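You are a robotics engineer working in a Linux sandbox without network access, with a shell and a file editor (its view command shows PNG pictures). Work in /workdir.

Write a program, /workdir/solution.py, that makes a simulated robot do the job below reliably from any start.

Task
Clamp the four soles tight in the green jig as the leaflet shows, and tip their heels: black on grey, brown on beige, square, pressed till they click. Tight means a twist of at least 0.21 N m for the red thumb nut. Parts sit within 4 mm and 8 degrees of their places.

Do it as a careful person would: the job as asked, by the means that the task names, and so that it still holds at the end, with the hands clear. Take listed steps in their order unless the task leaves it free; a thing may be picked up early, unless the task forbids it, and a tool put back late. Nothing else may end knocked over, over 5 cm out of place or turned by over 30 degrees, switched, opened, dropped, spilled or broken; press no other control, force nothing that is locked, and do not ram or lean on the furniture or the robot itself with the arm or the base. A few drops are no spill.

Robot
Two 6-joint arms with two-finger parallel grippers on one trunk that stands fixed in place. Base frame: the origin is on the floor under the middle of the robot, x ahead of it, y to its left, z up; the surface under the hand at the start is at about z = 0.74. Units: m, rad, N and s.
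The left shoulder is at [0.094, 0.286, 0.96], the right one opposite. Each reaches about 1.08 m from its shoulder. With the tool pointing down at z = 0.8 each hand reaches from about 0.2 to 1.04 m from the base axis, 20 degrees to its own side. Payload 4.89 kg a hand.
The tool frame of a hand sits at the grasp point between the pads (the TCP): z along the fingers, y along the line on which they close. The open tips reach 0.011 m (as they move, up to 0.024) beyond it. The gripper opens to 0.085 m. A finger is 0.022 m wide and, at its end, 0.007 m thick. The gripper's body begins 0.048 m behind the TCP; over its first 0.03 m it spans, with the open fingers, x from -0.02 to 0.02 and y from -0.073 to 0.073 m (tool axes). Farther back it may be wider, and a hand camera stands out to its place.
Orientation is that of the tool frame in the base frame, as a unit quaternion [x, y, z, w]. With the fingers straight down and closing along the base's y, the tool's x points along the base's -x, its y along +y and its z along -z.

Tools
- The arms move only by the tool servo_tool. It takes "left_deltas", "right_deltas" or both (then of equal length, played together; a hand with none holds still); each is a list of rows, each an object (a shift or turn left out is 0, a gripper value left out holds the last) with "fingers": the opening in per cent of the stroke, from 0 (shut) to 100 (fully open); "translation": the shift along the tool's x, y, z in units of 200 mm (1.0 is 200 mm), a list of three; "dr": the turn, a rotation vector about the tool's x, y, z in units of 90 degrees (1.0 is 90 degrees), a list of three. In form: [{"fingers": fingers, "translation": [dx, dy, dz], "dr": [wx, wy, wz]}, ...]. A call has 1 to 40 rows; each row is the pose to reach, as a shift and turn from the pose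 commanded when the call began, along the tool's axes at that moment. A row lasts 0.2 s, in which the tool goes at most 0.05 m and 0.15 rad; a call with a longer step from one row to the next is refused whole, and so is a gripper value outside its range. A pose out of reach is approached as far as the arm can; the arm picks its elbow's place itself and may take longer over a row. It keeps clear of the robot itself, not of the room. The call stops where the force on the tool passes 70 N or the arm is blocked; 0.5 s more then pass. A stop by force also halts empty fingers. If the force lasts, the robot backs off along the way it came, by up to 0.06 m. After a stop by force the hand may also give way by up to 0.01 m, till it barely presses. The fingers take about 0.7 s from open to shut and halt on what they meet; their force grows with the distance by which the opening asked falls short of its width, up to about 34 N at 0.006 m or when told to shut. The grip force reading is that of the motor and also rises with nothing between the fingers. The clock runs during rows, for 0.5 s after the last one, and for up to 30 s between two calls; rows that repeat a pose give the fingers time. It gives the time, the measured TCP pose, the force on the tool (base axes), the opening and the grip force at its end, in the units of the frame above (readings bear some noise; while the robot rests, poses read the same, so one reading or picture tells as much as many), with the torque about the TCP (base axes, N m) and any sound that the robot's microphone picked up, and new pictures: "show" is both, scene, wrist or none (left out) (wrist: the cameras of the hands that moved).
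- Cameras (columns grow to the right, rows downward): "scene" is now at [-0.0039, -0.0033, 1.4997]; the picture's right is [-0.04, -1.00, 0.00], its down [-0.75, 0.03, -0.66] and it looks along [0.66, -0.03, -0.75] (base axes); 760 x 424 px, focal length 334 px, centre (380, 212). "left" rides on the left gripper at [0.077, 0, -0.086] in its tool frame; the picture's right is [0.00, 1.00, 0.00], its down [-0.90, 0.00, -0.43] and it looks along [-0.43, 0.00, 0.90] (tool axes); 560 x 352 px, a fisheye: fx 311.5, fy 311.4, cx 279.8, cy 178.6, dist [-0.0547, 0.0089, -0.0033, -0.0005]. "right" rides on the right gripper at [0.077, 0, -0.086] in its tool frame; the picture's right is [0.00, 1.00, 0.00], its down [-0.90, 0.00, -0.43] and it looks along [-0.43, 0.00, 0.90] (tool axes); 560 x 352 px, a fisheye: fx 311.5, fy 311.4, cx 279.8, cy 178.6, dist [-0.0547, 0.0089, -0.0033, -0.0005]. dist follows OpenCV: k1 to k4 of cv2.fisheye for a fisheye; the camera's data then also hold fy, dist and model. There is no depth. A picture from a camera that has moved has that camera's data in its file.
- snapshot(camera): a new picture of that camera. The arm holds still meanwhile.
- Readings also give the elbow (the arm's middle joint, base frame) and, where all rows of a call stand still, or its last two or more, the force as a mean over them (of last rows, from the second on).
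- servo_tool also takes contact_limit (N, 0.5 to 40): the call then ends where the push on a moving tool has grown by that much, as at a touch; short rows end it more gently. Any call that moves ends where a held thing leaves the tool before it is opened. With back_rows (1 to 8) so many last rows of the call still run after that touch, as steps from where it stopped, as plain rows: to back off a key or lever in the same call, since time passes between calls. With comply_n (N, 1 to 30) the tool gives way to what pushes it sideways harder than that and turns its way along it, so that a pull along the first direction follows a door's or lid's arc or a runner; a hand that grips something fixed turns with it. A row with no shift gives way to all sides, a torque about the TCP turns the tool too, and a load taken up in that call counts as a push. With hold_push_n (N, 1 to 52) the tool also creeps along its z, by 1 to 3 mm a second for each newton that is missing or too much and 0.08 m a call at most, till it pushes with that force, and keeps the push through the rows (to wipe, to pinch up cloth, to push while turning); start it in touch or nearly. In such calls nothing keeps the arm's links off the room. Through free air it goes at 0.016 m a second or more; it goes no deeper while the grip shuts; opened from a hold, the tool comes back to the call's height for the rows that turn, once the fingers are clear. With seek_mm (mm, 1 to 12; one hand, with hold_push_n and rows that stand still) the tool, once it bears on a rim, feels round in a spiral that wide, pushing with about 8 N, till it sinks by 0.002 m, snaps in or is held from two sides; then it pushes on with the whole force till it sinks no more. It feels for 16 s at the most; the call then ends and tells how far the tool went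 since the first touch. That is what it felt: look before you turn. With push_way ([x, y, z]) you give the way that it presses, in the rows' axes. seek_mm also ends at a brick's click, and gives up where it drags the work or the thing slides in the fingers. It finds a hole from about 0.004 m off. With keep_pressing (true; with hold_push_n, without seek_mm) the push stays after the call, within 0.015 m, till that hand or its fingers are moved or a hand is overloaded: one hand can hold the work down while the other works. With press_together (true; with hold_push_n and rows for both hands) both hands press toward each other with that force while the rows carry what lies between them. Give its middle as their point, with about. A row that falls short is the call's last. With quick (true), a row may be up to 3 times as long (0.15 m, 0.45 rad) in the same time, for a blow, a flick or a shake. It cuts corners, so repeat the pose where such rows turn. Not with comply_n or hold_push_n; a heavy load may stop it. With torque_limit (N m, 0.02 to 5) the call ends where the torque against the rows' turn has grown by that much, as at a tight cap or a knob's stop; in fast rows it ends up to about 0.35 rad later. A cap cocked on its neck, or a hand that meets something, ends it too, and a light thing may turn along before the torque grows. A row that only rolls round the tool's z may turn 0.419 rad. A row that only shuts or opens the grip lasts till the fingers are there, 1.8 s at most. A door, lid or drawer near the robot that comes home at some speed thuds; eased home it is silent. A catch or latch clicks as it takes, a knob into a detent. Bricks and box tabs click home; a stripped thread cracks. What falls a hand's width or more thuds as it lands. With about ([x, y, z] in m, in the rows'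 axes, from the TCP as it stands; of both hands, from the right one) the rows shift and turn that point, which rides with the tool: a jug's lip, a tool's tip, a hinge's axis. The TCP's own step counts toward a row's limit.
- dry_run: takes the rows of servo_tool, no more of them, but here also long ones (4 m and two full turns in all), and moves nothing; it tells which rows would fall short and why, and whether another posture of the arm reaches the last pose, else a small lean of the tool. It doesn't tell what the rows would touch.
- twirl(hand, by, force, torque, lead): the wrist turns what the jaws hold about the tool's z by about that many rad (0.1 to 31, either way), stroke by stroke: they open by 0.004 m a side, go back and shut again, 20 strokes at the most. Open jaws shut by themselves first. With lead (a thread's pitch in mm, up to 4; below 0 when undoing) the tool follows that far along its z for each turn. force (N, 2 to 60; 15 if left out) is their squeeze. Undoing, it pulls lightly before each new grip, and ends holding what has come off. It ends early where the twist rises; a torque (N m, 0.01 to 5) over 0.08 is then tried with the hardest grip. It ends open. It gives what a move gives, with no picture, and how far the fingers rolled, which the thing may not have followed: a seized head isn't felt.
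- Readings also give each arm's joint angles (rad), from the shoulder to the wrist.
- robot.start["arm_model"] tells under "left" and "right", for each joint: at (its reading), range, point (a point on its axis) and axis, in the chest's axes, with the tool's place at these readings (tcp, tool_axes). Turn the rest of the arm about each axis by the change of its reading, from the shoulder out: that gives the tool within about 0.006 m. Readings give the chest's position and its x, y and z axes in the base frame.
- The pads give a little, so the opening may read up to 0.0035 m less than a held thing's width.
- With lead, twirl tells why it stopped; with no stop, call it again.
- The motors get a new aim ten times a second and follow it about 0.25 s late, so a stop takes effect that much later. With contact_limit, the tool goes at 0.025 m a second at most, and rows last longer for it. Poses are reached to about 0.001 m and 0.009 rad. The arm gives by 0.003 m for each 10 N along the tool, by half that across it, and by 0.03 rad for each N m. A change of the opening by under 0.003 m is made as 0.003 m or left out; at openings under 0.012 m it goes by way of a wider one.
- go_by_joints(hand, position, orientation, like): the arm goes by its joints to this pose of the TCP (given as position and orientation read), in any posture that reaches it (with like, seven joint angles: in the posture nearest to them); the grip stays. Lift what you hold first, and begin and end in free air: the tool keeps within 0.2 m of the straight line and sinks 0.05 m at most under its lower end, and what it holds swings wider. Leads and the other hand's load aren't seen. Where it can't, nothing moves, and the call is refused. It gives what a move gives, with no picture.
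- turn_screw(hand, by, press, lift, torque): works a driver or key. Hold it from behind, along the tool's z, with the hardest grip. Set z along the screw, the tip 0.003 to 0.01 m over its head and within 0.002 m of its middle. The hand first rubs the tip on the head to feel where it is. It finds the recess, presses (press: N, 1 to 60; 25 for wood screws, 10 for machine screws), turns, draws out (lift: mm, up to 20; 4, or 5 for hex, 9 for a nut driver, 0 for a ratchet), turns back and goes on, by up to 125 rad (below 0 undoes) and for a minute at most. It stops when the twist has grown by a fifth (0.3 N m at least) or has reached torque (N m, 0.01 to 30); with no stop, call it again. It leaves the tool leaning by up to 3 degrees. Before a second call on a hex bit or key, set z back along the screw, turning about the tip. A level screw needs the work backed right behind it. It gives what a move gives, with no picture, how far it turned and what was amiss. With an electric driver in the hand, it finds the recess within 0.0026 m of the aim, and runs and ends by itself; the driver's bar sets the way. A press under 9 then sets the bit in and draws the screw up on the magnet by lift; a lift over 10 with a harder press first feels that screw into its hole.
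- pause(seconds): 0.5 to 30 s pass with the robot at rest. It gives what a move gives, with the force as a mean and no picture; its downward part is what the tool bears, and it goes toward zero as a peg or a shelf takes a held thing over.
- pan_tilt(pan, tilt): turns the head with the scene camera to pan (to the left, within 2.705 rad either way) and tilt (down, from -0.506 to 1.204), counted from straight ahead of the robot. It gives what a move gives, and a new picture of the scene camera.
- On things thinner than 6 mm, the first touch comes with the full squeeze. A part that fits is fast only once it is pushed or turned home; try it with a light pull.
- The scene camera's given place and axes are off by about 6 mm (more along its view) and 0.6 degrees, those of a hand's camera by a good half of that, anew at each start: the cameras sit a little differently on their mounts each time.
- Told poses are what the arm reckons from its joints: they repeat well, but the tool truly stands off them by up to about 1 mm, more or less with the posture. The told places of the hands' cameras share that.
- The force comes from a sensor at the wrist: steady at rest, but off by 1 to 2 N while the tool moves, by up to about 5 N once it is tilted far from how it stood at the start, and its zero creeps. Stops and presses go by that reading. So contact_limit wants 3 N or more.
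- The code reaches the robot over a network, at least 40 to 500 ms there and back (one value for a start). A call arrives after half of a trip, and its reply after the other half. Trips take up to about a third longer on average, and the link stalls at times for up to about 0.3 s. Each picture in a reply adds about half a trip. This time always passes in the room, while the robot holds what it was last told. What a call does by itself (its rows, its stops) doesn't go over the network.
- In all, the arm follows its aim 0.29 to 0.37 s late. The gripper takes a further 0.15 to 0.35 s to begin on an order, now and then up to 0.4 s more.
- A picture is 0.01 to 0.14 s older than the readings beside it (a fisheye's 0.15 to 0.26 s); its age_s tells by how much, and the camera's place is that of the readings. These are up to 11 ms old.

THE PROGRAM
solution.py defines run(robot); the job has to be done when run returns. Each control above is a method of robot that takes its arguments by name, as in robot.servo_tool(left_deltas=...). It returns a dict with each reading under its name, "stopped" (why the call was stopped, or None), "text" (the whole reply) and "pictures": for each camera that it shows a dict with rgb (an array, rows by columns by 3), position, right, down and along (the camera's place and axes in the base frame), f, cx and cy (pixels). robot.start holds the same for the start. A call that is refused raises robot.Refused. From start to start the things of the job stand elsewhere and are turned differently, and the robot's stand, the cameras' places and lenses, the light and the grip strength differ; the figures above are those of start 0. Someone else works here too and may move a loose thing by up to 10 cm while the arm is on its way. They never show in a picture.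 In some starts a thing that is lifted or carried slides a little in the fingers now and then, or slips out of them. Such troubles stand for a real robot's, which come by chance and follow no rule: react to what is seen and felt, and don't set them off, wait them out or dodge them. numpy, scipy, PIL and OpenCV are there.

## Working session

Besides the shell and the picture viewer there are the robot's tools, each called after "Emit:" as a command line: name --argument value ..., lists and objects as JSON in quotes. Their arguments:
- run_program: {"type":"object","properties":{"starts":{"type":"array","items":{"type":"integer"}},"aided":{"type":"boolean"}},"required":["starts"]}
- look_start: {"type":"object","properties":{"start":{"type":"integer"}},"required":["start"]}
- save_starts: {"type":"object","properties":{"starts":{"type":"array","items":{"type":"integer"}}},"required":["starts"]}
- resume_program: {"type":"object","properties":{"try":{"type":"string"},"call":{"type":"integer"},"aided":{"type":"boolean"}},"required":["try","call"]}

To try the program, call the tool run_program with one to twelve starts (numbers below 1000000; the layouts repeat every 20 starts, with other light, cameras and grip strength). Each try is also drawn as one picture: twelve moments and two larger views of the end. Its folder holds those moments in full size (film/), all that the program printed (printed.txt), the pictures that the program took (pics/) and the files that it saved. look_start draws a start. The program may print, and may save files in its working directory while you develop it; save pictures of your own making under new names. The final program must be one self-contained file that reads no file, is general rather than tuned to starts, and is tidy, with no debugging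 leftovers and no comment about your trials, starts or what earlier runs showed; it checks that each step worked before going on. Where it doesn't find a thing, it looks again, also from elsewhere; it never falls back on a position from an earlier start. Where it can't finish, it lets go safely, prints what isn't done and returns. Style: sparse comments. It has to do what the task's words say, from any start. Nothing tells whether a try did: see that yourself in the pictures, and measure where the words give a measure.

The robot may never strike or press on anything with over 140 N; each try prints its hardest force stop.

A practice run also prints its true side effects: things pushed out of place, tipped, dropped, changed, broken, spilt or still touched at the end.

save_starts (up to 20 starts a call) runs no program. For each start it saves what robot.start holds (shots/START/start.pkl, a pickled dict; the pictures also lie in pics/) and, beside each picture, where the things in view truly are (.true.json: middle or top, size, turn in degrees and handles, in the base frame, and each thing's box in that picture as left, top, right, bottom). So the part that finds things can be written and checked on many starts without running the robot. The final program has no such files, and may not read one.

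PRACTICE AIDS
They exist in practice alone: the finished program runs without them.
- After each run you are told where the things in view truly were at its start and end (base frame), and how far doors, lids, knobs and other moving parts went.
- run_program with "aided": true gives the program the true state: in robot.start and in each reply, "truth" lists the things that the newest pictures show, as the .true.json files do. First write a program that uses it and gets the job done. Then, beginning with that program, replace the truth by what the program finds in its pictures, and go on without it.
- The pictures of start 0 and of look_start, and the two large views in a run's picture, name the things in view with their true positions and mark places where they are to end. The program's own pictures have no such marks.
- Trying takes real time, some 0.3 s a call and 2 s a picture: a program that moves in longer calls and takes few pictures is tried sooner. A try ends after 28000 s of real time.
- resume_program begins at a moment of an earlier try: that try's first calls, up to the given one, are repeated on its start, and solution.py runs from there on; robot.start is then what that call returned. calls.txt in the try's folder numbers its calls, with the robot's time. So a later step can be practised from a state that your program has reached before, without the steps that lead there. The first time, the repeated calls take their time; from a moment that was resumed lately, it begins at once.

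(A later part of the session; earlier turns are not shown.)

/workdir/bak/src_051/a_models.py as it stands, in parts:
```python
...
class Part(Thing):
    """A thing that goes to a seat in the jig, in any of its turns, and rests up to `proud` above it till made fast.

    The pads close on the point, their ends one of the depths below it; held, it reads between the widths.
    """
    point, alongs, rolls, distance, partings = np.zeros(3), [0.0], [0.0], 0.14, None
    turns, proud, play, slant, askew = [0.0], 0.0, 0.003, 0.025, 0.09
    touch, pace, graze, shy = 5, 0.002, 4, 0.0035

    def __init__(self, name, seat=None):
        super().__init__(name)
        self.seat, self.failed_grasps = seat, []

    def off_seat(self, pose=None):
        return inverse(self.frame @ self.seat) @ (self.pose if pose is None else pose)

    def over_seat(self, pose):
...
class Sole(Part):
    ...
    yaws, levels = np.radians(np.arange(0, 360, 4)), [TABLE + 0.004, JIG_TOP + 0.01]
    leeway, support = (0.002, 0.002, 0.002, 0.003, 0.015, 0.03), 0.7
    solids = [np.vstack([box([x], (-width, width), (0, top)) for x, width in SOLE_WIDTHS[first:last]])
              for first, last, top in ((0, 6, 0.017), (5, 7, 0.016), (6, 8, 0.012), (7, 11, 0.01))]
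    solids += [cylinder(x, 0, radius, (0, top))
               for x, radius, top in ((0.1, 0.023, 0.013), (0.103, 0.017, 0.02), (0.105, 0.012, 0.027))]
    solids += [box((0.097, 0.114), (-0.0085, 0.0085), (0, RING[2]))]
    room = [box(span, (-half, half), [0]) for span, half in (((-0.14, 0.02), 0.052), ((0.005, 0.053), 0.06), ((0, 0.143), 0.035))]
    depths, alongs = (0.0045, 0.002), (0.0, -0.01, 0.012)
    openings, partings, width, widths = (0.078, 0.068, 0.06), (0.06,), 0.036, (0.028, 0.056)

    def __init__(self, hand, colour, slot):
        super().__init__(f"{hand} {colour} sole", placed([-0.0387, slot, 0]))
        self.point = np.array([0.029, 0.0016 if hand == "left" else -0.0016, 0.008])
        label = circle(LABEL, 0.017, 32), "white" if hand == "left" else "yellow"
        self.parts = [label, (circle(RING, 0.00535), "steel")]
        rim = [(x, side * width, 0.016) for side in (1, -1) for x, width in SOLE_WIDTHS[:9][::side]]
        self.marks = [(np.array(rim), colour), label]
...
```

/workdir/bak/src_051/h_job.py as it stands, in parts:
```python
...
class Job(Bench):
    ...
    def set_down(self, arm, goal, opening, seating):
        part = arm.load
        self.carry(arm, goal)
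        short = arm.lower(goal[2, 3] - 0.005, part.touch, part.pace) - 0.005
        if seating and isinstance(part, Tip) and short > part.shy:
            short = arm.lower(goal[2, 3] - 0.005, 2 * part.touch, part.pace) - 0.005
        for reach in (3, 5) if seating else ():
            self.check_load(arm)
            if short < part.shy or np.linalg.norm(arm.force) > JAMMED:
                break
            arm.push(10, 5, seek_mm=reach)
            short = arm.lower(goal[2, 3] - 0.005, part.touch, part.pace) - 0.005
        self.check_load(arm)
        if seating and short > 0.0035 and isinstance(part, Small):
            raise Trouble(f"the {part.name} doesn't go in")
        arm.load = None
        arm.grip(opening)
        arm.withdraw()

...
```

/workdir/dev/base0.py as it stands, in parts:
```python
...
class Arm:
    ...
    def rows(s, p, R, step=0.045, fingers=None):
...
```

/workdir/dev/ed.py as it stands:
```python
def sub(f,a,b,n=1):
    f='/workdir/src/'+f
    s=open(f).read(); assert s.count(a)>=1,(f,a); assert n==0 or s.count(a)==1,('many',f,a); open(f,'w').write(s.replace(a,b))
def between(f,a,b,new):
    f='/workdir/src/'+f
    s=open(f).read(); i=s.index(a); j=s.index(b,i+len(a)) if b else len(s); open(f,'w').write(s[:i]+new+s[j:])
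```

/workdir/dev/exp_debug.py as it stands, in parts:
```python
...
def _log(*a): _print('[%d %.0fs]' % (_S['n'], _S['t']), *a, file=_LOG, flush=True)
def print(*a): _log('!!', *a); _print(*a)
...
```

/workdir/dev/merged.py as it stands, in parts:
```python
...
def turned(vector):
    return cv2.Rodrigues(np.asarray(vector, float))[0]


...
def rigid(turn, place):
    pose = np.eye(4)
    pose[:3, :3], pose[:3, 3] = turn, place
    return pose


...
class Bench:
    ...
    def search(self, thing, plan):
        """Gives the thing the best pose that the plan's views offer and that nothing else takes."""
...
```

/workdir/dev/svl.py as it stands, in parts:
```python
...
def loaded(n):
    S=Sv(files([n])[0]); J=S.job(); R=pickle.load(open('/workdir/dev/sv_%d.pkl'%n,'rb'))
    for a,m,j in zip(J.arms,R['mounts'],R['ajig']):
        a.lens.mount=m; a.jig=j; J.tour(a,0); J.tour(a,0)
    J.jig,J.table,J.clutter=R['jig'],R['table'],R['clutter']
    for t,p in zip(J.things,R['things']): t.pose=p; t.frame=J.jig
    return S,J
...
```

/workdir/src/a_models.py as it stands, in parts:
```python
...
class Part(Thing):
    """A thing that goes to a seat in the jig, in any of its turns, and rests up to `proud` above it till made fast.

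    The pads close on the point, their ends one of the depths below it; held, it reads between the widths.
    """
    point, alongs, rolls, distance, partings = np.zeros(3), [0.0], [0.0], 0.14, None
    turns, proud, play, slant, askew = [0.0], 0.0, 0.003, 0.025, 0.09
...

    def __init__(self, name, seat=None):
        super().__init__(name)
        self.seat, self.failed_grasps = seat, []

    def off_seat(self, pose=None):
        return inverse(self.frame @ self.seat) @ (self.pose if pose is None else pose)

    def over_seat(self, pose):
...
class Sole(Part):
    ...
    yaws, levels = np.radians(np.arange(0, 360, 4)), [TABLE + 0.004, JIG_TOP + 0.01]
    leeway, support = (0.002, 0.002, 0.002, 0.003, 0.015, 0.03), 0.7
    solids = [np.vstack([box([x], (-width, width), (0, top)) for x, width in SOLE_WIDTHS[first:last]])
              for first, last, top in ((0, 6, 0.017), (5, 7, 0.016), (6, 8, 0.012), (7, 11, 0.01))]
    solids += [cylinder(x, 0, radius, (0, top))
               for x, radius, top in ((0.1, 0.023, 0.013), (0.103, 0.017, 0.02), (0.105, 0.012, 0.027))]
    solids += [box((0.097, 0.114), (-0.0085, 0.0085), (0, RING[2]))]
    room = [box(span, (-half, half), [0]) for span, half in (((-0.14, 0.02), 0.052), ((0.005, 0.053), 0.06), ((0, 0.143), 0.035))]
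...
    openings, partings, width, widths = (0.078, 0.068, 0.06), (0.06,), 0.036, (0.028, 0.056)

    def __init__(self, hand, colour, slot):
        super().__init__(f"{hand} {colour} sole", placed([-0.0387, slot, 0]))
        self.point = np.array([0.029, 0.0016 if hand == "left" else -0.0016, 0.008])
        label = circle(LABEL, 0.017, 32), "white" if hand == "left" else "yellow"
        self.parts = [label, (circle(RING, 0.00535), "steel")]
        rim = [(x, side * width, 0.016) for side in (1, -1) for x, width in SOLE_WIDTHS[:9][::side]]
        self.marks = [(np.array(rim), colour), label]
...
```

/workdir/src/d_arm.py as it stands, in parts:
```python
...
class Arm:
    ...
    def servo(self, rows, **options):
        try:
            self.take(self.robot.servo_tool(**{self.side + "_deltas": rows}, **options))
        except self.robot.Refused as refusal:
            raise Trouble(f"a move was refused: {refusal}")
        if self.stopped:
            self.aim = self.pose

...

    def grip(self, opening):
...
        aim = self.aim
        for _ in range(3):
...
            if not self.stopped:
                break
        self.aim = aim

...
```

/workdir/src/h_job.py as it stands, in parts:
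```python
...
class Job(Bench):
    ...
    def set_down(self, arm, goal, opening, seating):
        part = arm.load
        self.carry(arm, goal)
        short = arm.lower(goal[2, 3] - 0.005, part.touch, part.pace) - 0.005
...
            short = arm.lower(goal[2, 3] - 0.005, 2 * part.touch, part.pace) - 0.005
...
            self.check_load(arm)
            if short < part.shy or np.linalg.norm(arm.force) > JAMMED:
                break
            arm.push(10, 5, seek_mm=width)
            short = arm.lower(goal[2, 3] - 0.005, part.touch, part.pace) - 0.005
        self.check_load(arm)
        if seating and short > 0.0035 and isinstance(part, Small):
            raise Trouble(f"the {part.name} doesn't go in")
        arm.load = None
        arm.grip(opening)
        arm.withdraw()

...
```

```bash
cd /workdir && mkdir -p bak/src_051 && cp src/*.py bak/src_051/ && python3 - <<'EOF'
import sys; sys.path.insert(0,'/workdir/dev')
from ed import *
sub('d_arm.py','''    def grip(self, opening):
        aim = self.aim
        for _ in range(3):
            self.servo([{"fingers": 100 * opening / FULL_OPENING}])
''','''    def grip(self, opening):
        """Shuts at once but opens by small steps, since a squeezed sole springs back."""
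        aim = self.aim
        for _ in range(3):
            steps = [*np.arange(opening - 0.004, max(self.opening, 0.012), -0.004)[::-1], opening]
            self.servo([{"fingers": 100 * float(step) / FULL_OPENING} for step in steps])
''')
sub('a_models.py','''    touch, pace, graze, shy = 5, 0.002, 4, 0.0035
''','''    touch, pace, graze, shy, spirals = 5, 0.002, 4, 0.0035, (3, 5)
''')
sub('a_models.py','''    depths, alongs = (0.0045, 0.002), (0.0, -0.01, 0.012)
''','''    depths, alongs, spirals = (0.0045, 0.002), (0.0, -0.01, 0.012), ()
''')
sub('h_job.py','''        if seating and isinstance(part, Tip) and short > part.shy:''','''        if seating and isinstance(part, (Sole, Tip)) and short > part.shy:''')
sub('h_job.py','''        for reach in (3, 5) if seating else ():''','''        for width in part.spirals if seating else ():''')
sub('h_job.py','''seek_mm=reach)''','''seek_mm=width)''')
EOF
sed -n 56,66p src/a_models.py; cat dev/exp_ch.py; echo ------; cat dev/exp_slip.py; cat dev/sum.sh; cat dev/build.sh
```

```text
class Part(Thing):
    """A thing that goes to a seat in the jig, in any of its turns, and rests up to `proud` above it till made fast.

    The pads close on the point, their ends one of the depths below it; held, it reads between the widths.
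    """
    point, alongs, rolls, distance, partings = np.zeros(3), [0.0], [0.0], 0.14, None
    turns, proud, play, slant, askew = [0.0], 0.0, 0.003, 0.025, 0.09
    touch, pace, graze, shy, spirals = 5, 0.002, 4, 0.0035, (3, 5)

_CHANCE = dict(Sole=0.15, Bar=0.3, Nut=.5, Tip=.8); _HIGH = .3
------

_SLIPS = dict(left=None)
_carry = Job.carry
def _slippy(self, arm, goal):
    part = arm.load
    if _SLIPS['left'] is None:
        _SLIPS['rng'] = np.random.default_rng(int(abs(self.robot.start['left_position'][0]) * 1e4 + self.robot.start['pictures']['left']['f'] * 100))
        _SLIPS['left'] = [p for p in self.parts for k in range(3) if _SLIPS['rng'].random() < _CHANCE[type(p).__name__] - k]
    if part not in _SLIPS['left'] or not part.over_seat(goal @ arm.hold): return _carry(self, arm, goal)
    _SLIPS['left'].remove(part)
    follow = arm.follow
    def cut(corners, **k):
        if k.get("step") != .02: return follow(corners, **k)
        del arm.follow
        path = [arm.here()] + list(corners)
        run = np.r_[0, np.cumsum([np.linalg.norm((b - a)[:3]) + 1e-9 for a, b in zip(path, path[1:])])]
        weight = (np.array(path)[:, 2] - min(p[2] for p in path) + .004) ** _HIGH
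        at = run[_SLIPS['rng'].choice(len(run), p=weight / weight.sum())]
        get = lambda s: np.array([np.interp(s, run, col) for col in np.array(path).T])
        follow([c for c, r in zip(path[1:], run[1:]) if r < at] + [get(at)], step=.02, rest=0)
        _log('INJECT', part.name, (arm.pose @ arm.hold)[:3, 3])
        follow([get(min(at + .02, run[-1]))], step=.007, opening=min(.085, part.width + (.045 if isinstance(part, Sole) else .012)))
        arm.shift(.015 * UP); arm.grip(0)
        return False
    arm.follow = cut
    return _carry(self, arm, goal)
Job.carry = _slippy
#!/bin/bash
for d in /workdir/runs/$1_start*; do echo "== $(basename $d)"; grep -h "!!\|INJECT\|DRAG\|ROUGH\|passed its limit\|END" $d/log.txt | sed -e 's/Trying to //; s/  */ /g; s/\[ /[/g; s/ \]/]/g' | grep -v "slipped out" | cut -c1-${2:-130}; done
#!/bin/bash
cd /workdir; cat src/*.py > solution.py; for f in "$@"; do cat dev/$f >> solution.py; done; python3 -m py_compile solution.py
```

```bash
cd /workdir && python3 - <<'EOF'
import sys; sys.path.insert(0,'/workdir/dev')
from ed import *
sub('a_models.py','''    The pads close on the point, their ends one of the depths below it; held, it reads between the widths.
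''','''    The pads close on the point, their ends one of the depths below it; held, it reads between the widths.
    Where it stops shy of its seat, the hand feels round in the spirals (mm).
''')
EOF
cat > dev/exp_off.py <<'EOF'

_OFF = dict(done=[], rng=None)
_set_down = Job.set_down
def _askew(self, arm, goal, opening, seating):
    part = arm.load
    if _OFF['rng'] is None: _OFF['rng'] = np.random.default_rng(int(self.robot.start['pictures']['left']['f'] * 1000))
    if seating and isinstance(part, Sole) and part not in _OFF['done']:
        _OFF['done'].append(part); g = _OFF['rng']
        d = np.array([g.uniform(-.009, .009), g.uniform(-.005, .005), 0]); yaw = g.uniform(-.06, .06)
        goal = rigid(turned(yaw * UP) @ goal[:3, :3], goal[:3, 3] + d)
        _log('INJECT', part.name, np.round(d[:2] * 1000, 1), '%.1f deg' % np.degrees(yaw))
    return _set_down(self, arm, goal, opening, seating)
Job.set_down = _askew
_steps = Job.steps
def _soles_only(self):
    for step in _steps(self):
        if 'clamp bar in its place' in step[0]: return
        yield step
Job.steps = _soles_only
EOF
dev/build.sh exp_debug.py exp_off.py
```

```text
(no output)
```

Emit:
run_program --starts '[668,602,611,613,617,619,604,607]' --aided true

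```text
start 668: the program ran to its end; ended at 628 s after 187 calls; force stops 0; side effects: none; picture: runs/070_start668/film.png
truly, at the start (base frame, m): left grey sandal sole middle [0.536, 0.297, 0.763], turned 7.0 degrees; right grey sandal sole middle [0.639, -0.209, 0.763], turned 0.0 degrees; left beige sandal sole middle [0.661, 0.464, 0.763], turned -169.0 degrees; right beige sandal sole middle [0.681, -0.325, 0.763], turned 172.0 degrees; clamp bar middle [0.844, 0.056, 0.747], turned -88.0 degrees; red thumb nut middle [0.942, 0.451, 0.749], turned -72.0 degrees; red thumb nut middle [1.001, 0.358, 0.749], turned -81.0 degrees; black peg tip middle [0.924, -0.307, 0.748], turned 146.0 degrees; black peg tip middle [0.815, -0.15, 0.748], turned 43.0 degrees; brown peg tip middle [0.921, -0.356, 0.748], turned 92.0 degrees; brown peg tip middle [0.881, -0.347, 0.748], turned -136.0 degrees; seat core middle [0.6, 0.575, 0.748], turned -90.0 degrees; water coupling middle [0.695, 0.575, 0.772], turned 90.0 degrees; cavity block middle [0.6, 0.652, 0.766], turned -90.0 degrees; copper sprue bush middle [0.75, 0.575, 0.762], turned -90.0 degrees; drilled holder middle [0.755, 0.575, 0.753], turned -90.0 degrees
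truly, at the end (base frame, m): left grey sandal sole middle [0.668, 0.194, 0.775], turned -180.0 degrees; right grey sandal sole middle [0.668, 0.097, 0.775], turned -180.0 degrees; left beige sandal sole middle [0.669, 0.004, 0.775], turned 180.0 degrees; right beige sandal sole middle [0.668, -0.093, 0.775], turned 180.0 degrees; clamp bar middle [0.844, 0.056, 0.747], turned -88.0 degrees; red thumb nut middle [0.942, 0.451, 0.749], turned -72.0 degrees; black peg tip middle [0.924, -0.307, 0.748], turned 146.0 degrees; black peg tip middle [0.407, 0.0, 0.749], turned 90.0 degrees; brown peg tip middle [0.921, -0.356, 0.748], turned 92.0 degrees; brown peg tip middle [0.881, -0.347, 0.748], turned -136.0 degrees; cavity block middle [0.6, 0.652, 0.766], turned -90.0 degrees; seat core middle [0.6, 0.575, 0.748], turned -90.0 degrees; brass thumb nut middle [0.58, 0.74, 0.749], turned 90.0 degrees; core pin middle [0.58, 0.815, 0.758], turned -90.0 degrees; cavity block middle [0.7, 0.652, 0.766], turned 90.0 degrees; copper sprue bush middle [0.75, 0.575, 0.762], turned -90.0 degrees
The soles are clamped and the heels are tipped.

start 602: the program ran to its end; ended at 759 s after 227 calls; force stops 0; side effects: none; picture: runs/070_start602/film.png
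truly, at the start (base frame, m): left grey sandal sole middle [0.649, 0.11, 0.763], turned 180.0 degrees; right grey sandal sole middle [0.549, -0.376, 0.764], turned 171.0 degrees; left beige sandal sole middle [0.504, 0.226, 0.763], turned -173.0 degrees; right beige sandal sole middle [0.547, -0.537, 0.763], turned 18.0 degrees; clamp bar middle [0.795, -0.135, 0.747], turned -91.0 degrees; red thumb nut middle [0.841, 0.164, 0.749], turned -71.0 degrees; red thumb nut middle [0.959, 0.165, 0.749], turned 54.0 degrees; black peg tip middle [0.865, -0.461, 0.748], turned 152.0 degrees; black peg tip middle [0.727, -0.275, 0.76], turned 26.0 degrees; brown peg tip middle [0.641, -0.12, 0.76], turned 159.0 degrees; brown peg tip middle [0.671, -0.264, 0.76], turned -8.0 degrees; water coupling middle [0.645, 0.375, 0.772], turned 90.0 degrees; seat core middle [0.55, 0.375, 0.748], turned -90.0 degrees; tip holder middle [0.805, -0.465, 0.753], turned -90.0 degrees; copper sprue bush middle [0.7, 0.375, 0.762], turned -90.0 degrees; drilled holder middle [0.705, 0.375, 0.753], turned -90.0 degrees
truly, at the end (base frame, m): left grey sandal sole middle [0.618, -0.006, 0.775], turned -180.0 degrees; right grey sandal sole middle [0.618, -0.104, 0.775], turned -180.0 degrees; left beige sandal sole middle [0.619, -0.195, 0.775], turned 180.0 degrees; right beige sandal sole middle [0.618, -0.294, 0.775], turned 180.0 degrees; clamp bar middle [0.795, -0.135, 0.747], turned -91.0 degrees; red thumb nut middle [0.841, 0.164, 0.749], turned -71.0 degrees; red thumb nut middle [0.959, 0.165, 0.749], turned 54.0 degrees; black peg tip middle [0.865, -0.461, 0.748], turned 152.0 degrees; black peg tip middle [0.356, 0.0, 0.748], turned 90.0 degrees; brown peg tip middle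 [0.357, -0.1, 0.748], turned 180.0 degrees; core pin middle [0.53, 0.615, 0.758], turned -90.0 degrees; brass thumb nut middle [0.53, 0.54, 0.749], turned 90.0 degrees; cavity block middle [0.55, 0.452, 0.766], turned -90.0 degrees; cavity block middle [0.65, 0.452, 0.766], turned 90.0 degrees; seat core middle [0.55, 0.375, 0.748], turned -90.0 degrees; water coupling middle [0.645, 0.375, 0.772], turned 90.0 degrees
The soles are clamped and the heels are tipped.

start 611: the program ran to its end; ended at 593 s after 194 calls; force stops 0; side effects: none; picture: runs/070_start611/film.png
truly, at the start (base frame, m): left grey sandal sole middle [0.701, 0.365, 0.763], turned -179.0 degrees; right grey sandal sole middle [0.696, -0.164, 0.763], turned 179.0 degrees; left beige sandal sole middle [0.74, 0.508, 0.763], turned 1.0 degrees; right beige sandal sole middle [0.718, -0.268, 0.763], turned -179.0 degrees; clamp bar middle [0.902, 0.132, 0.747], turned -92.0 degrees; red thumb nut middle [0.902, 0.4, 0.749], turned 18.0 degrees; red thumb nut middle [0.899, 0.341, 0.749], turned 84.0 degrees; black peg tip middle [0.91, 0.098, 0.762], turned 8.0 degrees; black peg tip middle [0.987, -0.242, 0.748], turned -3.0 degrees; brown peg tip middle [0.846, 0.061, 0.76], turned -127.0 degrees; brown peg tip middle [0.749, -0.344, 0.748], turned -119.0 degrees; water coupling middle [0.745, 0.625, 0.772], turned 90.0 degrees; copper sprue bush middle [0.8, 0.625, 0.762], turned -90.0 degrees; seat core middle [0.65, 0.625, 0.748], turned -90.0 degrees; guide pillar middle [0.865, 0.625, 0.792], turned -90.0 degrees; drilled holder middle [0.805, 0.625, 0.753], turned -90.0 degrees
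truly, at the end (base frame, m): left grey sandal sole middle [0.718, 0.244, 0.775], turned 180.0 degrees; right grey sandal sole middle [0.719, 0.146, 0.775], turned -180.0 degrees; left beige sandal sole middle [0.718, 0.054, 0.775], turned 180.0 degrees; right beige sandal sole middle [0.718, -0.044, 0.775], turned -180.0 degrees; clamp bar middle [0.902, 0.132, 0.747], turned -92.0 degrees; red thumb nut middle [0.902, 0.4, 0.749], turned 18.0 degrees; red thumb nut middle [0.899, 0.341, 0.749], turned 84.0 degrees; black peg tip middle [0.459, 0.0, 0.749], turned 0.0 degrees; brown peg tip middle [0.749, -0.344, 0.748], turned -119.0 degrees; seat core middle [0.65, 0.625, 0.748], turned -90.0 degrees; cavity block middle [0.65, 0.702, 0.766], turned -90.0 degrees; brass thumb nut middle [0.63, 0.79, 0.749], turned 90.0 degrees; cavity block middle [0.75, 0.702, 0.766], turned 90.0 degrees; core pin middle [0.63, 0.865, 0.758], turned -90.0 degrees; copper sprue bush middle [0.8, 0.625, 0.762], turned -90.0 degrees
Trying to move the brown tip aside: the brown tip slipped out.
Trying to put the right grey sole in its place: the right grey sole slipped out.
Trying to put the left beige sole in its place: the fingers met something above the left beige sole.
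The soles are clamped and the heels are tipped.

start 613: the program ran to its end; ended at 663 s after 205 calls; force stops 1, the hardest at 70 N; side effects: none; picture: runs/070_start613/film.png
truly, at the start (base frame, m): left grey sandal sole middle [0.613, 0.339, 0.763], turned 178.0 degrees; right grey sandal sole middle [0.608, -0.207, 0.763], turned 177.0 degrees; left beige sandal sole middle [0.698, 0.463, 0.763], turned 5.0 degrees; right beige sandal sole middle [0.632, -0.351, 0.763], turned -5.0 degrees; clamp bar middle [0.851, 0.032, 0.747], turned -90.0 degrees; red thumb nut middle [0.888, 0.412, 0.749], turned 134.0 degrees; red thumb nut middle [0.884, 0.353, 0.749], turned 95.0 degrees; black peg tip middle [0.831, -0.37, 0.748], turned 59.0 degrees; black peg tip middle [0.84, -0.059, 0.762], turned 136.0 degrees; brown peg tip middle [0.931, -0.196, 0.76], turned -25.0 degrees; brown peg tip middle [0.881, -0.287, 0.748], turned -85.0 degrees; seat core middle [0.6, 0.575, 0.748], turned -90.0 degrees; water coupling middle [0.695, 0.575, 0.772], turned 90.0 degrees; cavity block middle [0.6, 0.652, 0.766], turned -90.0 degrees; tip holder middle [0.919, -0.268, 0.753], turned -102.0 degrees; copper sprue bush middle [0.75, 0.575, 0.762], turned -90.0 degrees
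truly, at the end (base frame, m): left grey sandal sole middle [0.669, 0.194, 0.775], turned 180.0 degrees; right grey sandal sole middle [0.667, 0.096, 0.775], turned 180.0 degrees; left beige sandal sole middle [0.668, 0.003, 0.775], turned -180.0 degrees; right beige sandal sole middle [0.668, -0.094, 0.775], turned -180.0 degrees; clamp bar middle [0.851, 0.032, 0.747], turned -90.0 degrees; red thumb nut middle [0.888, 0.412, 0.749], turned 134.0 degrees; red thumb nut middle [0.884, 0.353, 0.749], turned 95.0 degrees; black peg tip middle [0.831, -0.37, 0.748], turned 59.0 degrees; black peg tip middle [0.406, 0.0, 0.749], turned 180.0 degrees; brown peg tip middle [0.931, -0.196, 0.76], turned -25.0 degrees; brown peg tip middle [0.881, -0.287, 0.748], turned -85.0 degrees; cavity block middle [0.6, 0.652, 0.766], turned -90.0 degrees; seat core middle [0.6, 0.575, 0.748], turned -90.0 degrees; brass thumb nut middle [0.58, 0.74, 0.749], turned 90.0 degrees; water coupling middle [0.695, 0.575, 0.772], turned 90.0 degrees; core pin middle [0.58, 0.815, 0.758], turned -90.0 degrees
Trying to put the right grey sole in its place: the right grey sole wasn't caught.
Trying to put the left beige sole in its place: the left beige sole wasn't caught.
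The soles are clamped and the heels are tipped.

start 617: the program ran to its end; ended at 816 s after 244 calls; force stops 0; side effects: none; picture: runs/070_start617/film.png
truly, at the start (base frame, m): left grey sandal sole middle [0.62, 0.319, 0.763], turned 179.0 degrees; right grey sandal sole middle [0.607, -0.212, 0.763], turned 179.0 degrees; left beige sandal sole middle [0.575, 0.447, 0.763], turned 176.0 degrees; right beige sandal sole middle [0.557, -0.347, 0.763], turned 179.0 degrees; clamp bar middle [0.801, 0.074, 0.747], turned -87.0 degrees; red thumb nut middle [0.782, 0.396, 0.749], turned 11.0 degrees; red thumb nut middle [0.892, 0.467, 0.749], turned -102.0 degrees; black peg tip middle [0.861, -0.394, 0.748], turned -47.0 degrees; black peg tip middle [0.854, -0.289, 0.748], turned 4.0 degrees; brown peg tip middle [0.81, -0.036, 0.762], turned -19.0 degrees; brown peg tip middle [0.599, 0.015, 0.76], turned 132.0 degrees; seat core middle [0.55, 0.575, 0.748], turned -90.0 degrees; water coupling middle [0.645, 0.575, 0.772], turned 90.0 degrees; cavity block middle [0.55, 0.652, 0.766], turned -90.0 degrees; copper sprue bush middle [0.7, 0.575, 0.762], turned -90.0 degrees; drilled holder middle [0.705, 0.575, 0.753], turned -90.0 degrees
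truly, at the end (base frame, m): left grey sandal sole middle [0.619, 0.194, 0.775], turned -180.0 degrees; right grey sandal sole middle [0.618, 0.097, 0.775], turned -180.0 degrees; left beige sandal sole middle [0.619, 0.004, 0.775], turned 180.0 degrees; right beige sandal sole middle [0.618, -0.094, 0.775], turned 180.0 degrees; clamp bar middle [0.801, 0.074, 0.747], turned -87.0 degrees; red thumb nut middle [0.782, 0.396, 0.749], turned 11.0 degrees; red thumb nut middle [0.892, 0.467, 0.749], turned -102.0 degrees; black peg tip middle [0.861, -0.394, 0.748], turned -47.0 degrees; brown peg tip middle [0.357, -0.1, 0.749], turned 0.0 degrees; brown peg tip middle [0.357, -0.001, 0.748], turned 90.0 degrees; cavity block middle [0.55, 0.652, 0.766], turned -90.0 degrees; seat core middle [0.55, 0.575, 0.748], turned -90.0 degrees; brass thumb nut middle [0.53, 0.74, 0.749], turned 90.0 degrees; water coupling middle [0.645, 0.575, 0.772], turned 90.0 degrees; cavity block middle [0.65, 0.652, 0.766], turned 90.0 degrees; core pin middle [0.53, 0.815, 0.758], turned -90.0 degrees
Trying to put the left beige sole in its place: the fingers met something above the left beige sole.
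Trying to put the left beige sole in its place: the fingers met something above the left beige sole.
The soles are clamped and the heels are tipped.

start 619: the program ran to its end; ended at 589 s after 194 calls; force stops 0; side effects: none; picture: runs/070_start619/film.png
truly, at the start (base frame, m): left grey sandal sole middle [0.668, 0.213, 0.763], turned -178.0 degrees; right grey sandal sole middle [0.633, -0.314, 0.763], turned 179.0 degrees; left beige sandal sole middle [0.578, 0.355, 0.763], turned -178.0 degrees; right beige sandal sole middle [0.583, -0.442, 0.763], turned -172.0 degrees; clamp bar middle [0.845, -0.008, 0.747], turned -92.0 degrees; red thumb nut middle [0.76, 0.353, 0.749], turned 29.0 degrees; red thumb nut middle [0.898, 0.248, 0.749], turned 128.0 degrees; black peg tip middle [0.732, -0.046, 0.76], turned -151.0 degrees; black peg tip middle [0.811, -0.496, 0.76], turned -62.0 degrees; brown peg tip middle [0.807, -0.341, 0.748], turned -147.0 degrees; brown peg tip middle [0.78, -0.147, 0.76], turned 60.0 degrees; water coupling middle [0.695, 0.475, 0.772], turned 90.0 degrees; seat core middle [0.6, 0.475, 0.748], turned -90.0 degrees; copper sprue bush middle [0.75, 0.475, 0.762], turned -90.0 degrees; drilled holder middle [0.755, 0.475, 0.753], turned -90.0 degrees; guide pillar middle [0.815, 0.475, 0.792], turned -90.0 degrees
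truly, at the end (base frame, m): left grey sandal sole middle [0.668, 0.094, 0.775], turned 180.0 degrees; right grey sandal sole middle [0.668, -0.003, 0.775], turned -180.0 degrees; left beige sandal sole middle [0.668, -0.096, 0.775], turned -180.0 degrees; right beige sandal sole middle [0.669, -0.193, 0.775], turned -180.0 degrees; clamp bar middle [0.845, -0.008, 0.747], turned -92.0 degrees; red thumb nut middle [0.76, 0.353, 0.749], turned 29.0 degrees; red thumb nut middle [0.898, 0.248, 0.749], turned 128.0 degrees; black peg tip middle [0.407, 0.0, 0.749], turned 180.0 degrees; black peg tip middle [0.811, -0.496, 0.76], turned -62.0 degrees; brown peg tip middle [0.807, -0.341, 0.748], turned -147.0 degrees; brown peg tip middle [0.406, -0.1, 0.748], turned 90.0 degrees; brass thumb nut middle [0.58, 0.64, 0.749], turned 90.0 degrees; cavity block middle [0.6, 0.552, 0.766], turned -90.0 degrees; core pin middle [0.58, 0.715, 0.758], turned -90.0 degrees; seat core middle [0.6, 0.475, 0.748], turned -90.0 degrees; cavity block middle [0.7, 0.552, 0.766], turned 90.0 degrees
The soles are clamped and the heels are tipped.

start 604: the program ran to its end; ended at 981 s after 282 calls; force stops 0; side effects: none; picture: runs/070_start604/film.png
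truly, at the start (base frame, m): left grey sandal sole middle [0.658, 0.316, 0.763], turned 174.0 degrees; right grey sandal sole middle [0.741, -0.207, 0.763], turned -180.0 degrees; left beige sandal sole middle [0.628, 0.44, 0.763], turned 175.0 degrees; right beige sandal sole middle [0.743, -0.31, 0.763], turned -179.0 degrees; clamp bar middle [0.912, 0.047, 0.747], turned -90.0 degrees; red thumb nut middle [0.881, 0.323, 0.749], turned -95.0 degrees; red thumb nut middle [0.942, 0.388, 0.749], turned -87.0 degrees; black peg tip middle [0.869, 0.044, 0.748], turned -61.0 degrees; black peg tip middle [0.933, -0.381, 0.748], turned -28.0 degrees; brown peg tip middle [0.887, -0.026, 0.748], turned 65.0 degrees; brown peg tip middle [0.668, -0.393, 0.748], turned 117.0 degrees; tip holder middle [0.905, -0.265, 0.753], turned -90.0 degrees; water coupling middle [0.745, 0.575, 0.772], turned 90.0 degrees; seat core middle [0.65, 0.575, 0.748], turned -90.0 degrees; copper sprue bush middle [0.8, 0.575, 0.762], turned -90.0 degrees; guide pillar middle [0.865, 0.575, 0.792], turned -90.0 degrees
truly, at the end (base frame, m): left grey sandal sole middle [0.718, 0.194, 0.775], turned 180.0 degrees; right grey sandal sole middle [0.718, 0.097, 0.775], turned 180.0 degrees; left beige sandal sole middle [0.719, 0.004, 0.775], turned 180.0 degrees; right beige sandal sole middle [0.719, -0.094, 0.775], turned -180.0 degrees; clamp bar middle [0.912, 0.047, 0.747], turned -90.0 degrees; red thumb nut middle [0.881, 0.323, 0.749], turned -95.0 degrees; red thumb nut middle [0.942, 0.388, 0.749], turned -87.0 degrees; black peg tip middle [0.457, 0.0, 0.748], turned -90.0 degrees; black peg tip middle [0.933, -0.381, 0.748], turned -28.0 degrees; brown peg tip middle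 [0.456, -0.1, 0.749], turned 90.0 degrees; brown peg tip middle [0.668, -0.393, 0.748], turned 117.0 degrees; cavity block middle [0.65, 0.652, 0.766], turned -90.0 degrees; seat core middle [0.65, 0.575, 0.748], turned -90.0 degrees; brass thumb nut middle [0.63, 0.74, 0.749], turned 90.0 degrees; water coupling middle [0.745, 0.575, 0.772], turned 90.0 degrees; cavity block middle [0.75, 0.652, 0.766], turned 90.0 degrees
Trying to put the left beige sole in its place: the fingers met something above the left beige sole.
Trying to put the left beige sole in its place: the fingers met something above the left beige sole.
Trying to put the left beige sole in its place: the fingers met something above the left beige sole.
Trying to put the left beige sole in its place: the fingers met something above the left beige sole.
Trying to put the left beige sole in its place: the fingers met something above the left beige sole.
Trying to put the left beige sole in its place: the fingers met something above the left beige sole.
The soles are clamped and the heels are tipped.

start 607: the program ran to its end; ended at 578 s after 185 calls; force stops 0; side effects: none; picture: runs/070_start607/film.png
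truly, at the start (base frame, m): left grey sandal sole middle [0.618, 0.213, 0.763], turned -178.0 degrees; right grey sandal sole middle [0.618, -0.313, 0.763], turned 179.0 degrees; left beige sandal sole middle [0.592, 0.342, 0.763], turned 172.0 degrees; right beige sandal sole middle [0.608, -0.422, 0.763], turned 178.0 degrees; clamp bar middle [0.802, -0.06, 0.747], turned -92.0 degrees; red thumb nut middle [0.786, 0.229, 0.749], turned -131.0 degrees; red thumb nut middle [0.83, 0.3, 0.749], turned -76.0 degrees; black peg tip middle [0.791, -0.25, 0.748], turned 117.0 degrees; black peg tip middle [0.719, -0.104, 0.76], turned -144.0 degrees; brown peg tip middle [0.776, -0.511, 0.748], turned -64.0 degrees; brown peg tip middle [0.848, -0.286, 0.748], turned 42.0 degrees; water coupling middle [0.645, 0.475, 0.772], turned 90.0 degrees; copper sprue bush middle [0.7, 0.475, 0.762], turned -90.0 degrees; guide pillar middle [0.765, 0.475, 0.792], turned -90.0 degrees; seat core middle [0.55, 0.475, 0.748], turned -90.0 degrees; drilled holder middle [0.705, 0.475, 0.753], turned -90.0 degrees
truly, at the end (base frame, m): left grey sandal sole middle [0.619, 0.094, 0.775], turned 179.0 degrees; right grey sandal sole middle [0.618, -0.004, 0.775], turned 180.0 degrees; left beige sandal sole middle [0.618, -0.096, 0.775], turned 180.0 degrees; right beige sandal sole middle [0.619, -0.194, 0.775], turned 180.0 degrees; clamp bar middle [0.802, -0.06, 0.747], turned -92.0 degrees; red thumb nut middle [0.786, 0.229, 0.749], turned -131.0 degrees; red thumb nut middle [0.83, 0.3, 0.749], turned -76.0 degrees; black peg tip middle [0.357, -0.1, 0.748], turned 120.0 degrees; black peg tip middle [0.358, 0.0, 0.749], turned 180.0 degrees; brown peg tip middle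 [0.776, -0.511, 0.748], turned -64.0 degrees; brown peg tip middle [0.848, -0.286, 0.748], turned 42.0 degrees; cavity block middle [0.55, 0.552, 0.766], turned -90.0 degrees; brass thumb nut middle [0.53, 0.64, 0.749], turned 90.0 degrees; core pin middle [0.53, 0.715, 0.758], turned -90.0 degrees; seat core middle [0.55, 0.475, 0.748], turned -90.0 degrees; cavity block middle [0.65, 0.552, 0.766], turned 90.0 degrees
The soles are clamped and the heels are tipped.
```

```bash
cd /workdir && dev/sum.sh 070 150; echo; grep -B8 -A4 "passed its limit" runs/070_start613/log.txt | cut -c1-230
```

```text
== 070_start602
[69 292s] INJECT left grey sole [7.7 -0.7] 1.0 deg
[106 391s] INJECT right grey sole [-2.5 -0.] -0.1 deg
[144 494s] INJECT left beige sole [7.9 -5.] 1.2 deg
[158 547s] DRAG left beige sole right [0.6468 -0.1991 0.7993] [0. 0. 0.] [0.013 0.0225 0.]
[199 680s] INJECT right beige sole [5.7 -3.2] -0.1 deg
[227 759s] !! The soles are clamped and the heels are tipped.
[227 759s] END cpu 107
== 070_start604
[69 289s] INJECT left grey sole [7.7 -0.7] 1.0 deg
[102 373s] INJECT right grey sole [-2.5 -0.] -0.1 deg
[121 427s] INJECT left beige sole [7.9 -5.] 1.2 deg
[137 476s] !! put the left beige sole in its place: the fingers met something above the left beige sole.
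[143 502s] !! put the left beige sole in its place: the fingers met something above the left beige sole.
[169 615s] !! put the left beige sole in its place: the fingers met something above the left beige sole.
[177 636s] !! put the left beige sole in its place: the fingers met something above the left beige sole.
[182 657s] !! put the left beige sole in its place: the fingers met something above the left beige sole.
[190 682s] !! put the left beige sole in its place: the fingers met something above the left beige sole.
[213 788s] DRAG left beige sole left [0.7465 0.0017 0.7992] [0. 0. 0.] [0.013 0.0225 0.]
[255 915s] INJECT right beige sole [5.7 -3.2] -0.1 deg
[282 981s] !! The soles are clamped and the heels are tipped.
[282 981s] END cpu 153
== 070_start607
[57 236s] INJECT left grey sole [7.7 -0.7] 1.0 deg
[93 323s] INJECT right grey sole [-2.5 -0.] -0.1 deg
[112 377s] INJECT left beige sole [7.9 -5.] 1.2 deg
[126 426s] DRAG left beige sole right [0.6451 -0.0986 0.799] [0. 0. 0.] [0.026 0. 0.]
[159 514s] INJECT right beige sole [5.7 -3.2] -0.1 deg
[185 578s] !! The soles are clamped and the heels are tipped.
[185 578s] END cpu 91
== 070_start611
[60 235s] INJECT left grey sole [7.7 -0.7] 1.0 deg
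[95 316s] INJECT right grey sole [-2.5 -0.] -0.1 deg
[125 410s] INJECT left beige sole [7.9 -5.] 1.2 deg
[143 467s] !! put the left beige sole in its place: the fingers met something above the left beige sole.
[168 530s] INJECT right beige sole [5.7 -3.2] -0.1 deg
[194 593s] !! The soles are clamped and the heels are tipped.
[194 593s] END cpu 97
== 070_start613
[43 193s] INJECT left grey sole [7.7 -0.7] 1.0 deg
[83 304s] !! put the right grey sole in its place: the right grey sole wasn't caught.
[95 344s] INJECT right grey sole [-2.5 -0.] -0.1 deg
[114 398s] INJECT left beige sole [7.9 -5.] 1.2 deg
[134 461s] servo_tool {} left [0.6984 -0.005 0.8115] F [0.2, -4.6, 12.0] w 0.0111 stops so far: 1, the hardest at 70 N|stopped in row 1 (left hand): t
[136 466s] !! put the left beige sole in its place: the left beige sole wasn't caught.
[171 571s] INJECT right beige sole [5.7 -3.2] -0.1 deg
[205 663s] !! The soles are clamped and the heels are tipped.
[205 663s] END cpu 152
== 070_start617
[58 242s] INJECT left grey sole [7.7 -0.7] 1.0 deg
[98 342s] INJECT right grey sole [-2.5 -0.] -0.1 deg
[137 448s] INJECT left beige sole [7.9 -5.] 1.2 deg
[152 500s] !! put the left beige sole in its place: the fingers met something above the left beige sole.
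[160 523s] !! put the left beige sole in its place: the fingers met something above the left beige sole.
[183 630s] DRAG left beige sole left [0.6459 0.0016 0.7993] [0. 0. 0.] [0.013 0.0225 0.]
[219 746s] INJECT right beige sole [5.7 -3.2] -0.1 deg
[244 815s] !! The soles are clamped and the heels are tipped.
[244 815s] END cpu 114
== 070_start619
[59 234s] INJECT left grey sole [7.7 -0.7] 1.0 deg
[93 318s] INJECT right grey sole [-2.5 -0.] -0.1 deg
[115 375s] INJECT left beige sole [7.9 -5.] 1.2 deg
[131 426s] DRAG left beige sole right [0.6978 -0.0988 0.7994] [0. 0. 0.] [0.0184 0.0184 0.]
[168 524s] INJECT right beige sole [5.7 -3.2] -0.1 deg
[194 589s] !! The soles are clamped and the heels are tipped.
[194 589s] END cpu 95
== 070_start668
[46 206s] INJECT left grey sole [7.7 -0.7] 1.0 deg
[86 322s] INJECT right grey sole [-2.5 -0.] -0.1 deg
[106 385s] INJECT left beige sole [7.9 -5.] 1.2 deg
[121 432s] DRAG left beige sole left [0.6961 0.0014 0.7994] [0. 0. 0.] [0.013 0.0225 0.]
[159 554s] INJECT right beige sole [5.7 -3.2] -0.1 deg
[187 628s] !! The soles are clamped and the heels are tipped.
[187 628s] END cpu 91

[114 398s] INJECT left beige sole [ 7.9 -5. ] 1.2 deg
[119 420s]   hover off [-0.1 -0.4 49.5] w 0.0373 
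[120 426s]     servo_tool {'contact_limit': 5} left [ 0.7041 -0.0022  0.7875] F [-1.1, -0.1, 1.0] w 0.0373 stopped in row 25 (left hand): touch
[121 428s]     servo_tool {'contact_limit': 10} left [ 0.7042 -0.0022  0.7874] F [-1.2, 0.0, 1.1] w 0.0373 stopped in row 5 (left hand): touch
[126 440s]   saw left beige sole q0.99 [ 0.6763 -0.0008  0.7581] yaw -0 tilt 3.0 moved 3.7 seat [ 8.6 -2.8  6.1] -0.1 TRUE err [ 0.3 -0.6  0.1] yaw -0.1 tilt 3
[126 440s] PUT left beige sole [ 0.6763 -0.0008  0.7581] cpu 135
[128 446s]   saw left beige sole q0.98 [ 0.6763 -0.0009  0.7579] yaw -0 tilt 2.9 moved 0.3 seat [ 8.6 -2.8  5.9] -0.1 TRUE err [ 0.3 -0.7 -0.1] yaw -0.1 tilt 3
[128 446s]   take left [0.6948 0.0006 0.7879] [-0.  0.  0.] 0.06  -> [0.6878 0.0035 0.7811] [-0.   -0.05 -0.  ] 0.06 True
[134 461s]     servo_tool {} left [ 0.6984 -0.005   0.8115] F [0.2, -4.6, 12.0] w 0.0111 stops so far: 1, the hardest at 70 N|stopped in row 1 (left hand): the force on the tool passed its limit at 70 N (the readings are from afte
[135 462s]     servo_tool {} left [ 0.6982 -0.004   0.8125] F [-0.2, -1.0, 8.9] w 0.0035 stops so far: 1, the hardest at 70 N
[135 462s]     shut on 0.0035 [ 0.6982 -0.004   0.8125]
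[136 466s]     servo_tool {} left [ 0.698  -0.0037  0.8122] F [-0.7, 0.4, -0.1] w 0.0605 stops so far: 1, the hardest at 70 N
[136 466s] !! Trying to put the left beige sole in its place: the left beige sole wasn't caught.
```

```bash
cd /workdir && awk '/INJECT left beige/{p=1} /PUT right beige/{p=0} p' runs/070_start604/log.txt | sed 's/  */ /g; s/servo_tool//; s/stopped in row//' | cut -c1-190 | head -70
```

```text
[121 427s] INJECT left beige sole [ 7.9 -5. ] 1.2 deg
[125 441s] hover off [-0.2 0. 50.1] w 0.036 
[126 446s]  {'contact_limit': 5} left [ 0.755 -0.0008 0.7871] F [0.2, -0.4, 1.4] w 0.036  25 (left hand): touch
[127 448s]  {'contact_limit': 10} left [ 0.755 -0.0008 0.7871] F [0.6, -0.4, 0.7] w 0.036  5 (left hand): touch
[132 459s] saw left beige sole q0.99 [ 0.7276 -0.0003 0.7578] yaw 0 tilt 3.2 moved 3.1 seat [ 9.4 -3. 5.8] 0.0 TRUE err [ 1.6 -0.1 -0.2] yaw 0.0 tilt 3
[132 459s] PUT left beige sole [ 0.7276 -0.0003 0.7578] cpu 80
[134 466s] saw left beige sole q0.93 [0.7278 0. 0.7582] yaw 0 tilt 3.4 moved 0.5 seat [ 9.5 -2.7 6.2] 0.1 TRUE err [1.8 0.2 0.2] yaw 0.1 tilt 3
[134 466s] take left [0.7557 0.0017 0.7879] [ 0. 0.15 -0. ] 0.06 -> [0.7478 0.0044 0.78 ] [ 0. 0.09 -0. ] 0.06 True
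[137 476s]  {'contact_limit': 5} left [0.7561 0.0017 0.8044] F [0.6, 1.5, -1.0] w 0.0597  9 (left hand): touch
[137 476s] !! Trying to put the left beige sole in its place: the fingers met something above the left beige sole.
[137 476s] PUT left beige sole [0.7278 0. 0.7582] cpu 82
[141 494s] saw left beige sole q0.98 [ 0.7277 -0.0001 0.7577] yaw 0 tilt 3.2 moved 0.6 seat [ 9.2 -3. 5.7] 0.0 TRUE err [ 1.7 0.1 -0.3] yaw 0.0 tilt 3
[141 494s] take right [0.7562 0.0015 0.7884] [ 0. 0. -0.] 0.06 -> [0.7487 0.0045 0.7811] [ 0. -0.06 -0. ] 0.06 True
[143 502s]  {'contact_limit': 5} right [0.7556 0.0027 0.8006] F [-0.3, 1.2, 0.0] w 0.0601  10 (right hand): touch
[143 502s] !! Trying to put the left beige sole in its place: the fingers met something above the left beige sole.
[164 590s] SURVEY jig [0.7571 0.0504] [('leaflet', [0.943, 0.046, 0.74]), ('other leaflet', [0.898, 0.846, 0.74]), ('tip holder', [0.905, -0.265, 0.74]), ('left grey sole', [0.719, 0.193, 0.
[164 590s] PUT left beige sole [ 0.7277 -0.0001 0.7577] cpu 99
[166 606s] saw left beige sole q0.98 [ 0.728 -0. 0.7578] yaw -0 tilt 2.9 moved 0.4 seat [ 9.5 -3. 5.8] -0.0 TRUE err [ 2. 0.2 -0.2] yaw -0.0 tilt 3
[166 606s] take right [0.756 0.0016 0.7872] [-0. 0.15 -0. ] 0.06 -> [0.7478 0.0045 0.78 ] [ 0. 0.1 -0. ] 0.06 True
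[169 615s]  {'contact_limit': 5} right [0.7559 0.0023 0.803 ] F [0.3, 2.5, -0.3] w 0.0601  9 (right hand): touch
[169 615s] !! Trying to put the left beige sole in its place: the fingers met something above the left beige sole.
[169 615s] PUT left beige sole [ 0.728 -0. 0.7578] cpu 104
[172 625s] saw left beige sole q0.98 [ 0.7279 -0.0001 0.7578] yaw -0 tilt 2.9 moved 0.1 seat [ 9.4 -3. 5.8] -0.0 TRUE err [ 1.9 0.1 -0.2] yaw -0.0 tilt 3
[172 625s] take right [0.7565 0.0015 0.7884] [-0. 0. -0.] 0.06 -> [0.7486 0.0045 0.7811] [ 0. -0.05 -0. ] 0.06 True
[177 636s]  {'contact_limit': 5} right [0.7567 0.0021 0.8047] F [-0.7, -0.2, 0.4] w 0.0604  8 (right hand): touch
[177 636s] !! Trying to put the left beige sole in its place: the fingers met something above the left beige sole.
[177 636s] PUT left beige sole [ 0.7279 -0.0001 0.7578] cpu 109
[180 645s] saw left beige sole q0.98 [0.7277 0.0001 0.7586] yaw -0 tilt 2.2 moved 0.9 seat [ 9.2 -2.9 6.6] -0.1 TRUE err [1.7 0.3 0.6] yaw -0.1 tilt 3
[180 645s] take right [0.7563 0.0016 0.7863] [ 3.14 0. -0. ] 0.06 -> [0.7482 0.0045 0.7786] [-3.14 0.04 0. ] 0.06 True
[182 657s]  {'contact_limit': 5} right [0.7558 0.0016 0.8049] F [-0.8, 1.6, 0.5] w 0.0601  8 (right hand): touch
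[182 657s] !! Trying to put the left beige sole in its place: the fingers met something above the left beige sole.
[182 657s] PUT left beige sole [0.7277 0.0001 0.7586] cpu 114
[185 671s] saw left beige sole q0.98 [0.7278 0.0001 0.7578] yaw 0 tilt 3.0 moved 0.8 seat [ 9.3 -2.9 5.8] -0.0 TRUE err [ 1.8 0.3 -0.2] yaw 0.0 tilt 3
[185 671s] take right [0.7551 0.0017 0.7881] [ 0. 0.3 -0. ] 0.06 -> [0.7473 0.0045 0.7809] [0. 0.25 0. ] 0.06 True
[190 682s]  {'contact_limit': 5} right [0.7548 0.0018 0.8049] F [0.0, 2.4, -0.3] w 0.0601  9 (right hand): touch
[190 682s] !! Trying to put the left beige sole in its place: the fingers met something above the left beige sole.
[211 770s] SURVEY jig [0.7571 0.0504] [('leaflet', [0.943, 0.046, 0.74]), ('other leaflet', [0.898, 0.846, 0.74]), ('tip holder', [0.905, -0.265, 0.74]), ('left grey sole', [0.719, 0.193, 0.
[211 770s] PUT left beige sole [0.7278 0.0001 0.7578] cpu 130
[213 788s] saw left beige sole q0.98 [ 0.7279 -0.0001 0.758 ] yaw 0 tilt 3.1 moved 0.3 seat [ 9.4 -3.1 6. ] 0.0 TRUE err [ 1.9 0.1 -0. ] yaw 0.0 tilt 3
[213 788s] DRAG left beige sole left [0.7465 0.0017 0.7992] [0. 0. 0.] [0.013 0.0225 0. ]
[218 806s]  {'contact_limit': 3} left [0.7467 0.0011 0.7984] F [0.7, -0.7, 0.1] w 0.0  9 (left hand): touch
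[221 811s] PUT left beige sole [0.7409 0.0224 0.758 ] cpu 136
[224 826s] saw left beige sole q0.57 [0.731 0.0161 0.7589] yaw -6 tilt 2.6 moved 11.8 seat [12.5 13.1 6.9] -6.3 TRUE err [ 2. 12.3 0.9] yaw -7.3 tilt 3
[226 833s] saw left beige sole q0.56 [0.7314 0.0228 0.7598] yaw -4 tilt 14.2 moved 9.7 seat [12.9 19.8 7.8] -3.9 TRUE err [ 2.3 19. 1.8] yaw -4.8 tilt 3
[226 833s] SEEK left beige sole [0.7409 0.0224 0.758 ]
[229 848s] found [0.7309 0.0005 0.7606] tilt 5
[231 858s] saw left beige sole q0.95 [0.7307 0.0038 0.7578] yaw 0 tilt 3.7 moved 4.4 seat [12.2 0.9 5.8] 0.2 TRUE err [ 1.7 0. -0.2] yaw -0.8 tilt 3
[231 858s] take right [0.7591 0.0056 0.7887] [ 0. -0. -0.] 0.06 -> [0.7489 0.0045 0.7811] [ 0. -0.06 0. ] 0.06 True
[237 875s] held w 0.0376 off [-0.6 -0.2 1.4]
[242 882s] hover off [-0.6 -0.5 24.7] w 0.0363 
[243 886s]  {'contact_limit': 5} right [0.7472 0.004 0.7823] F [0.4, -0.4, 1.8] w 0.0363  15 (right hand): touch
[248 897s] saw left beige sole q0.98 [0.7189 0.003 0.7517] yaw -0 tilt 0.1 moved 1.3 seat [ 0.4 0.1 -0.3] -0.2 TRUE err [-0.1 0.2 -0.3] yaw -0.2 tilt 0
```

```bash
cd /workdir && python3 - <<'EOF'
import glob,re
for f in sorted(glob.glob('runs/070*/log.txt')):
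    L=open(f).read().split('\n'); out=[]
    for i,l in enumerate(L):
        if 'INJECT' in l:
            saw=[x for x in L[i+1:i+9] if 'saw' in x][0]
            out.append(re.search(r'sole (\[.*\])',l)[1]+'->'+re.search(r'seat (\[.*?\])',saw)[1])
    print(f.split('/')[1],' '.join(out).replace('  ',' '))
EOF
```

```text
070_start602 [ 7.7 -0.7]->[ 8. -0.4 5.8] [-2.5 -0. ]->[-5.1 0.3 6. ] [ 7.9 -5. ]->[ 9.4 -2.9 5.8] [ 5.7 -3.2]->[ 6.5 -3.1 5.9]
070_start604 [ 7.7 -0.7]->[ 8.8 -0.6 6.1] [-2.5 -0. ]->[-0.4 0.1 -0.1] [ 7.9 -5. ]->[ 9.4 -3.  5.8] [ 5.7 -3.2]->[ 6.3 -3.2 6. ]
070_start607 [ 7.7 -0.7]->[ 9.2 -0.7 5.9] [-2.5 -0. ]->[-0.8 -0.7 -0.2] [ 7.9 -5. ]->[ 8.5 -2.7 5.8] [ 5.7 -3.2]->[ 7.5 -3.3 5.7]Traceback (most recent call last):
  File "<stdin>", line 7, in <module>
TypeError: 'NoneType' object is not subscriptable
```

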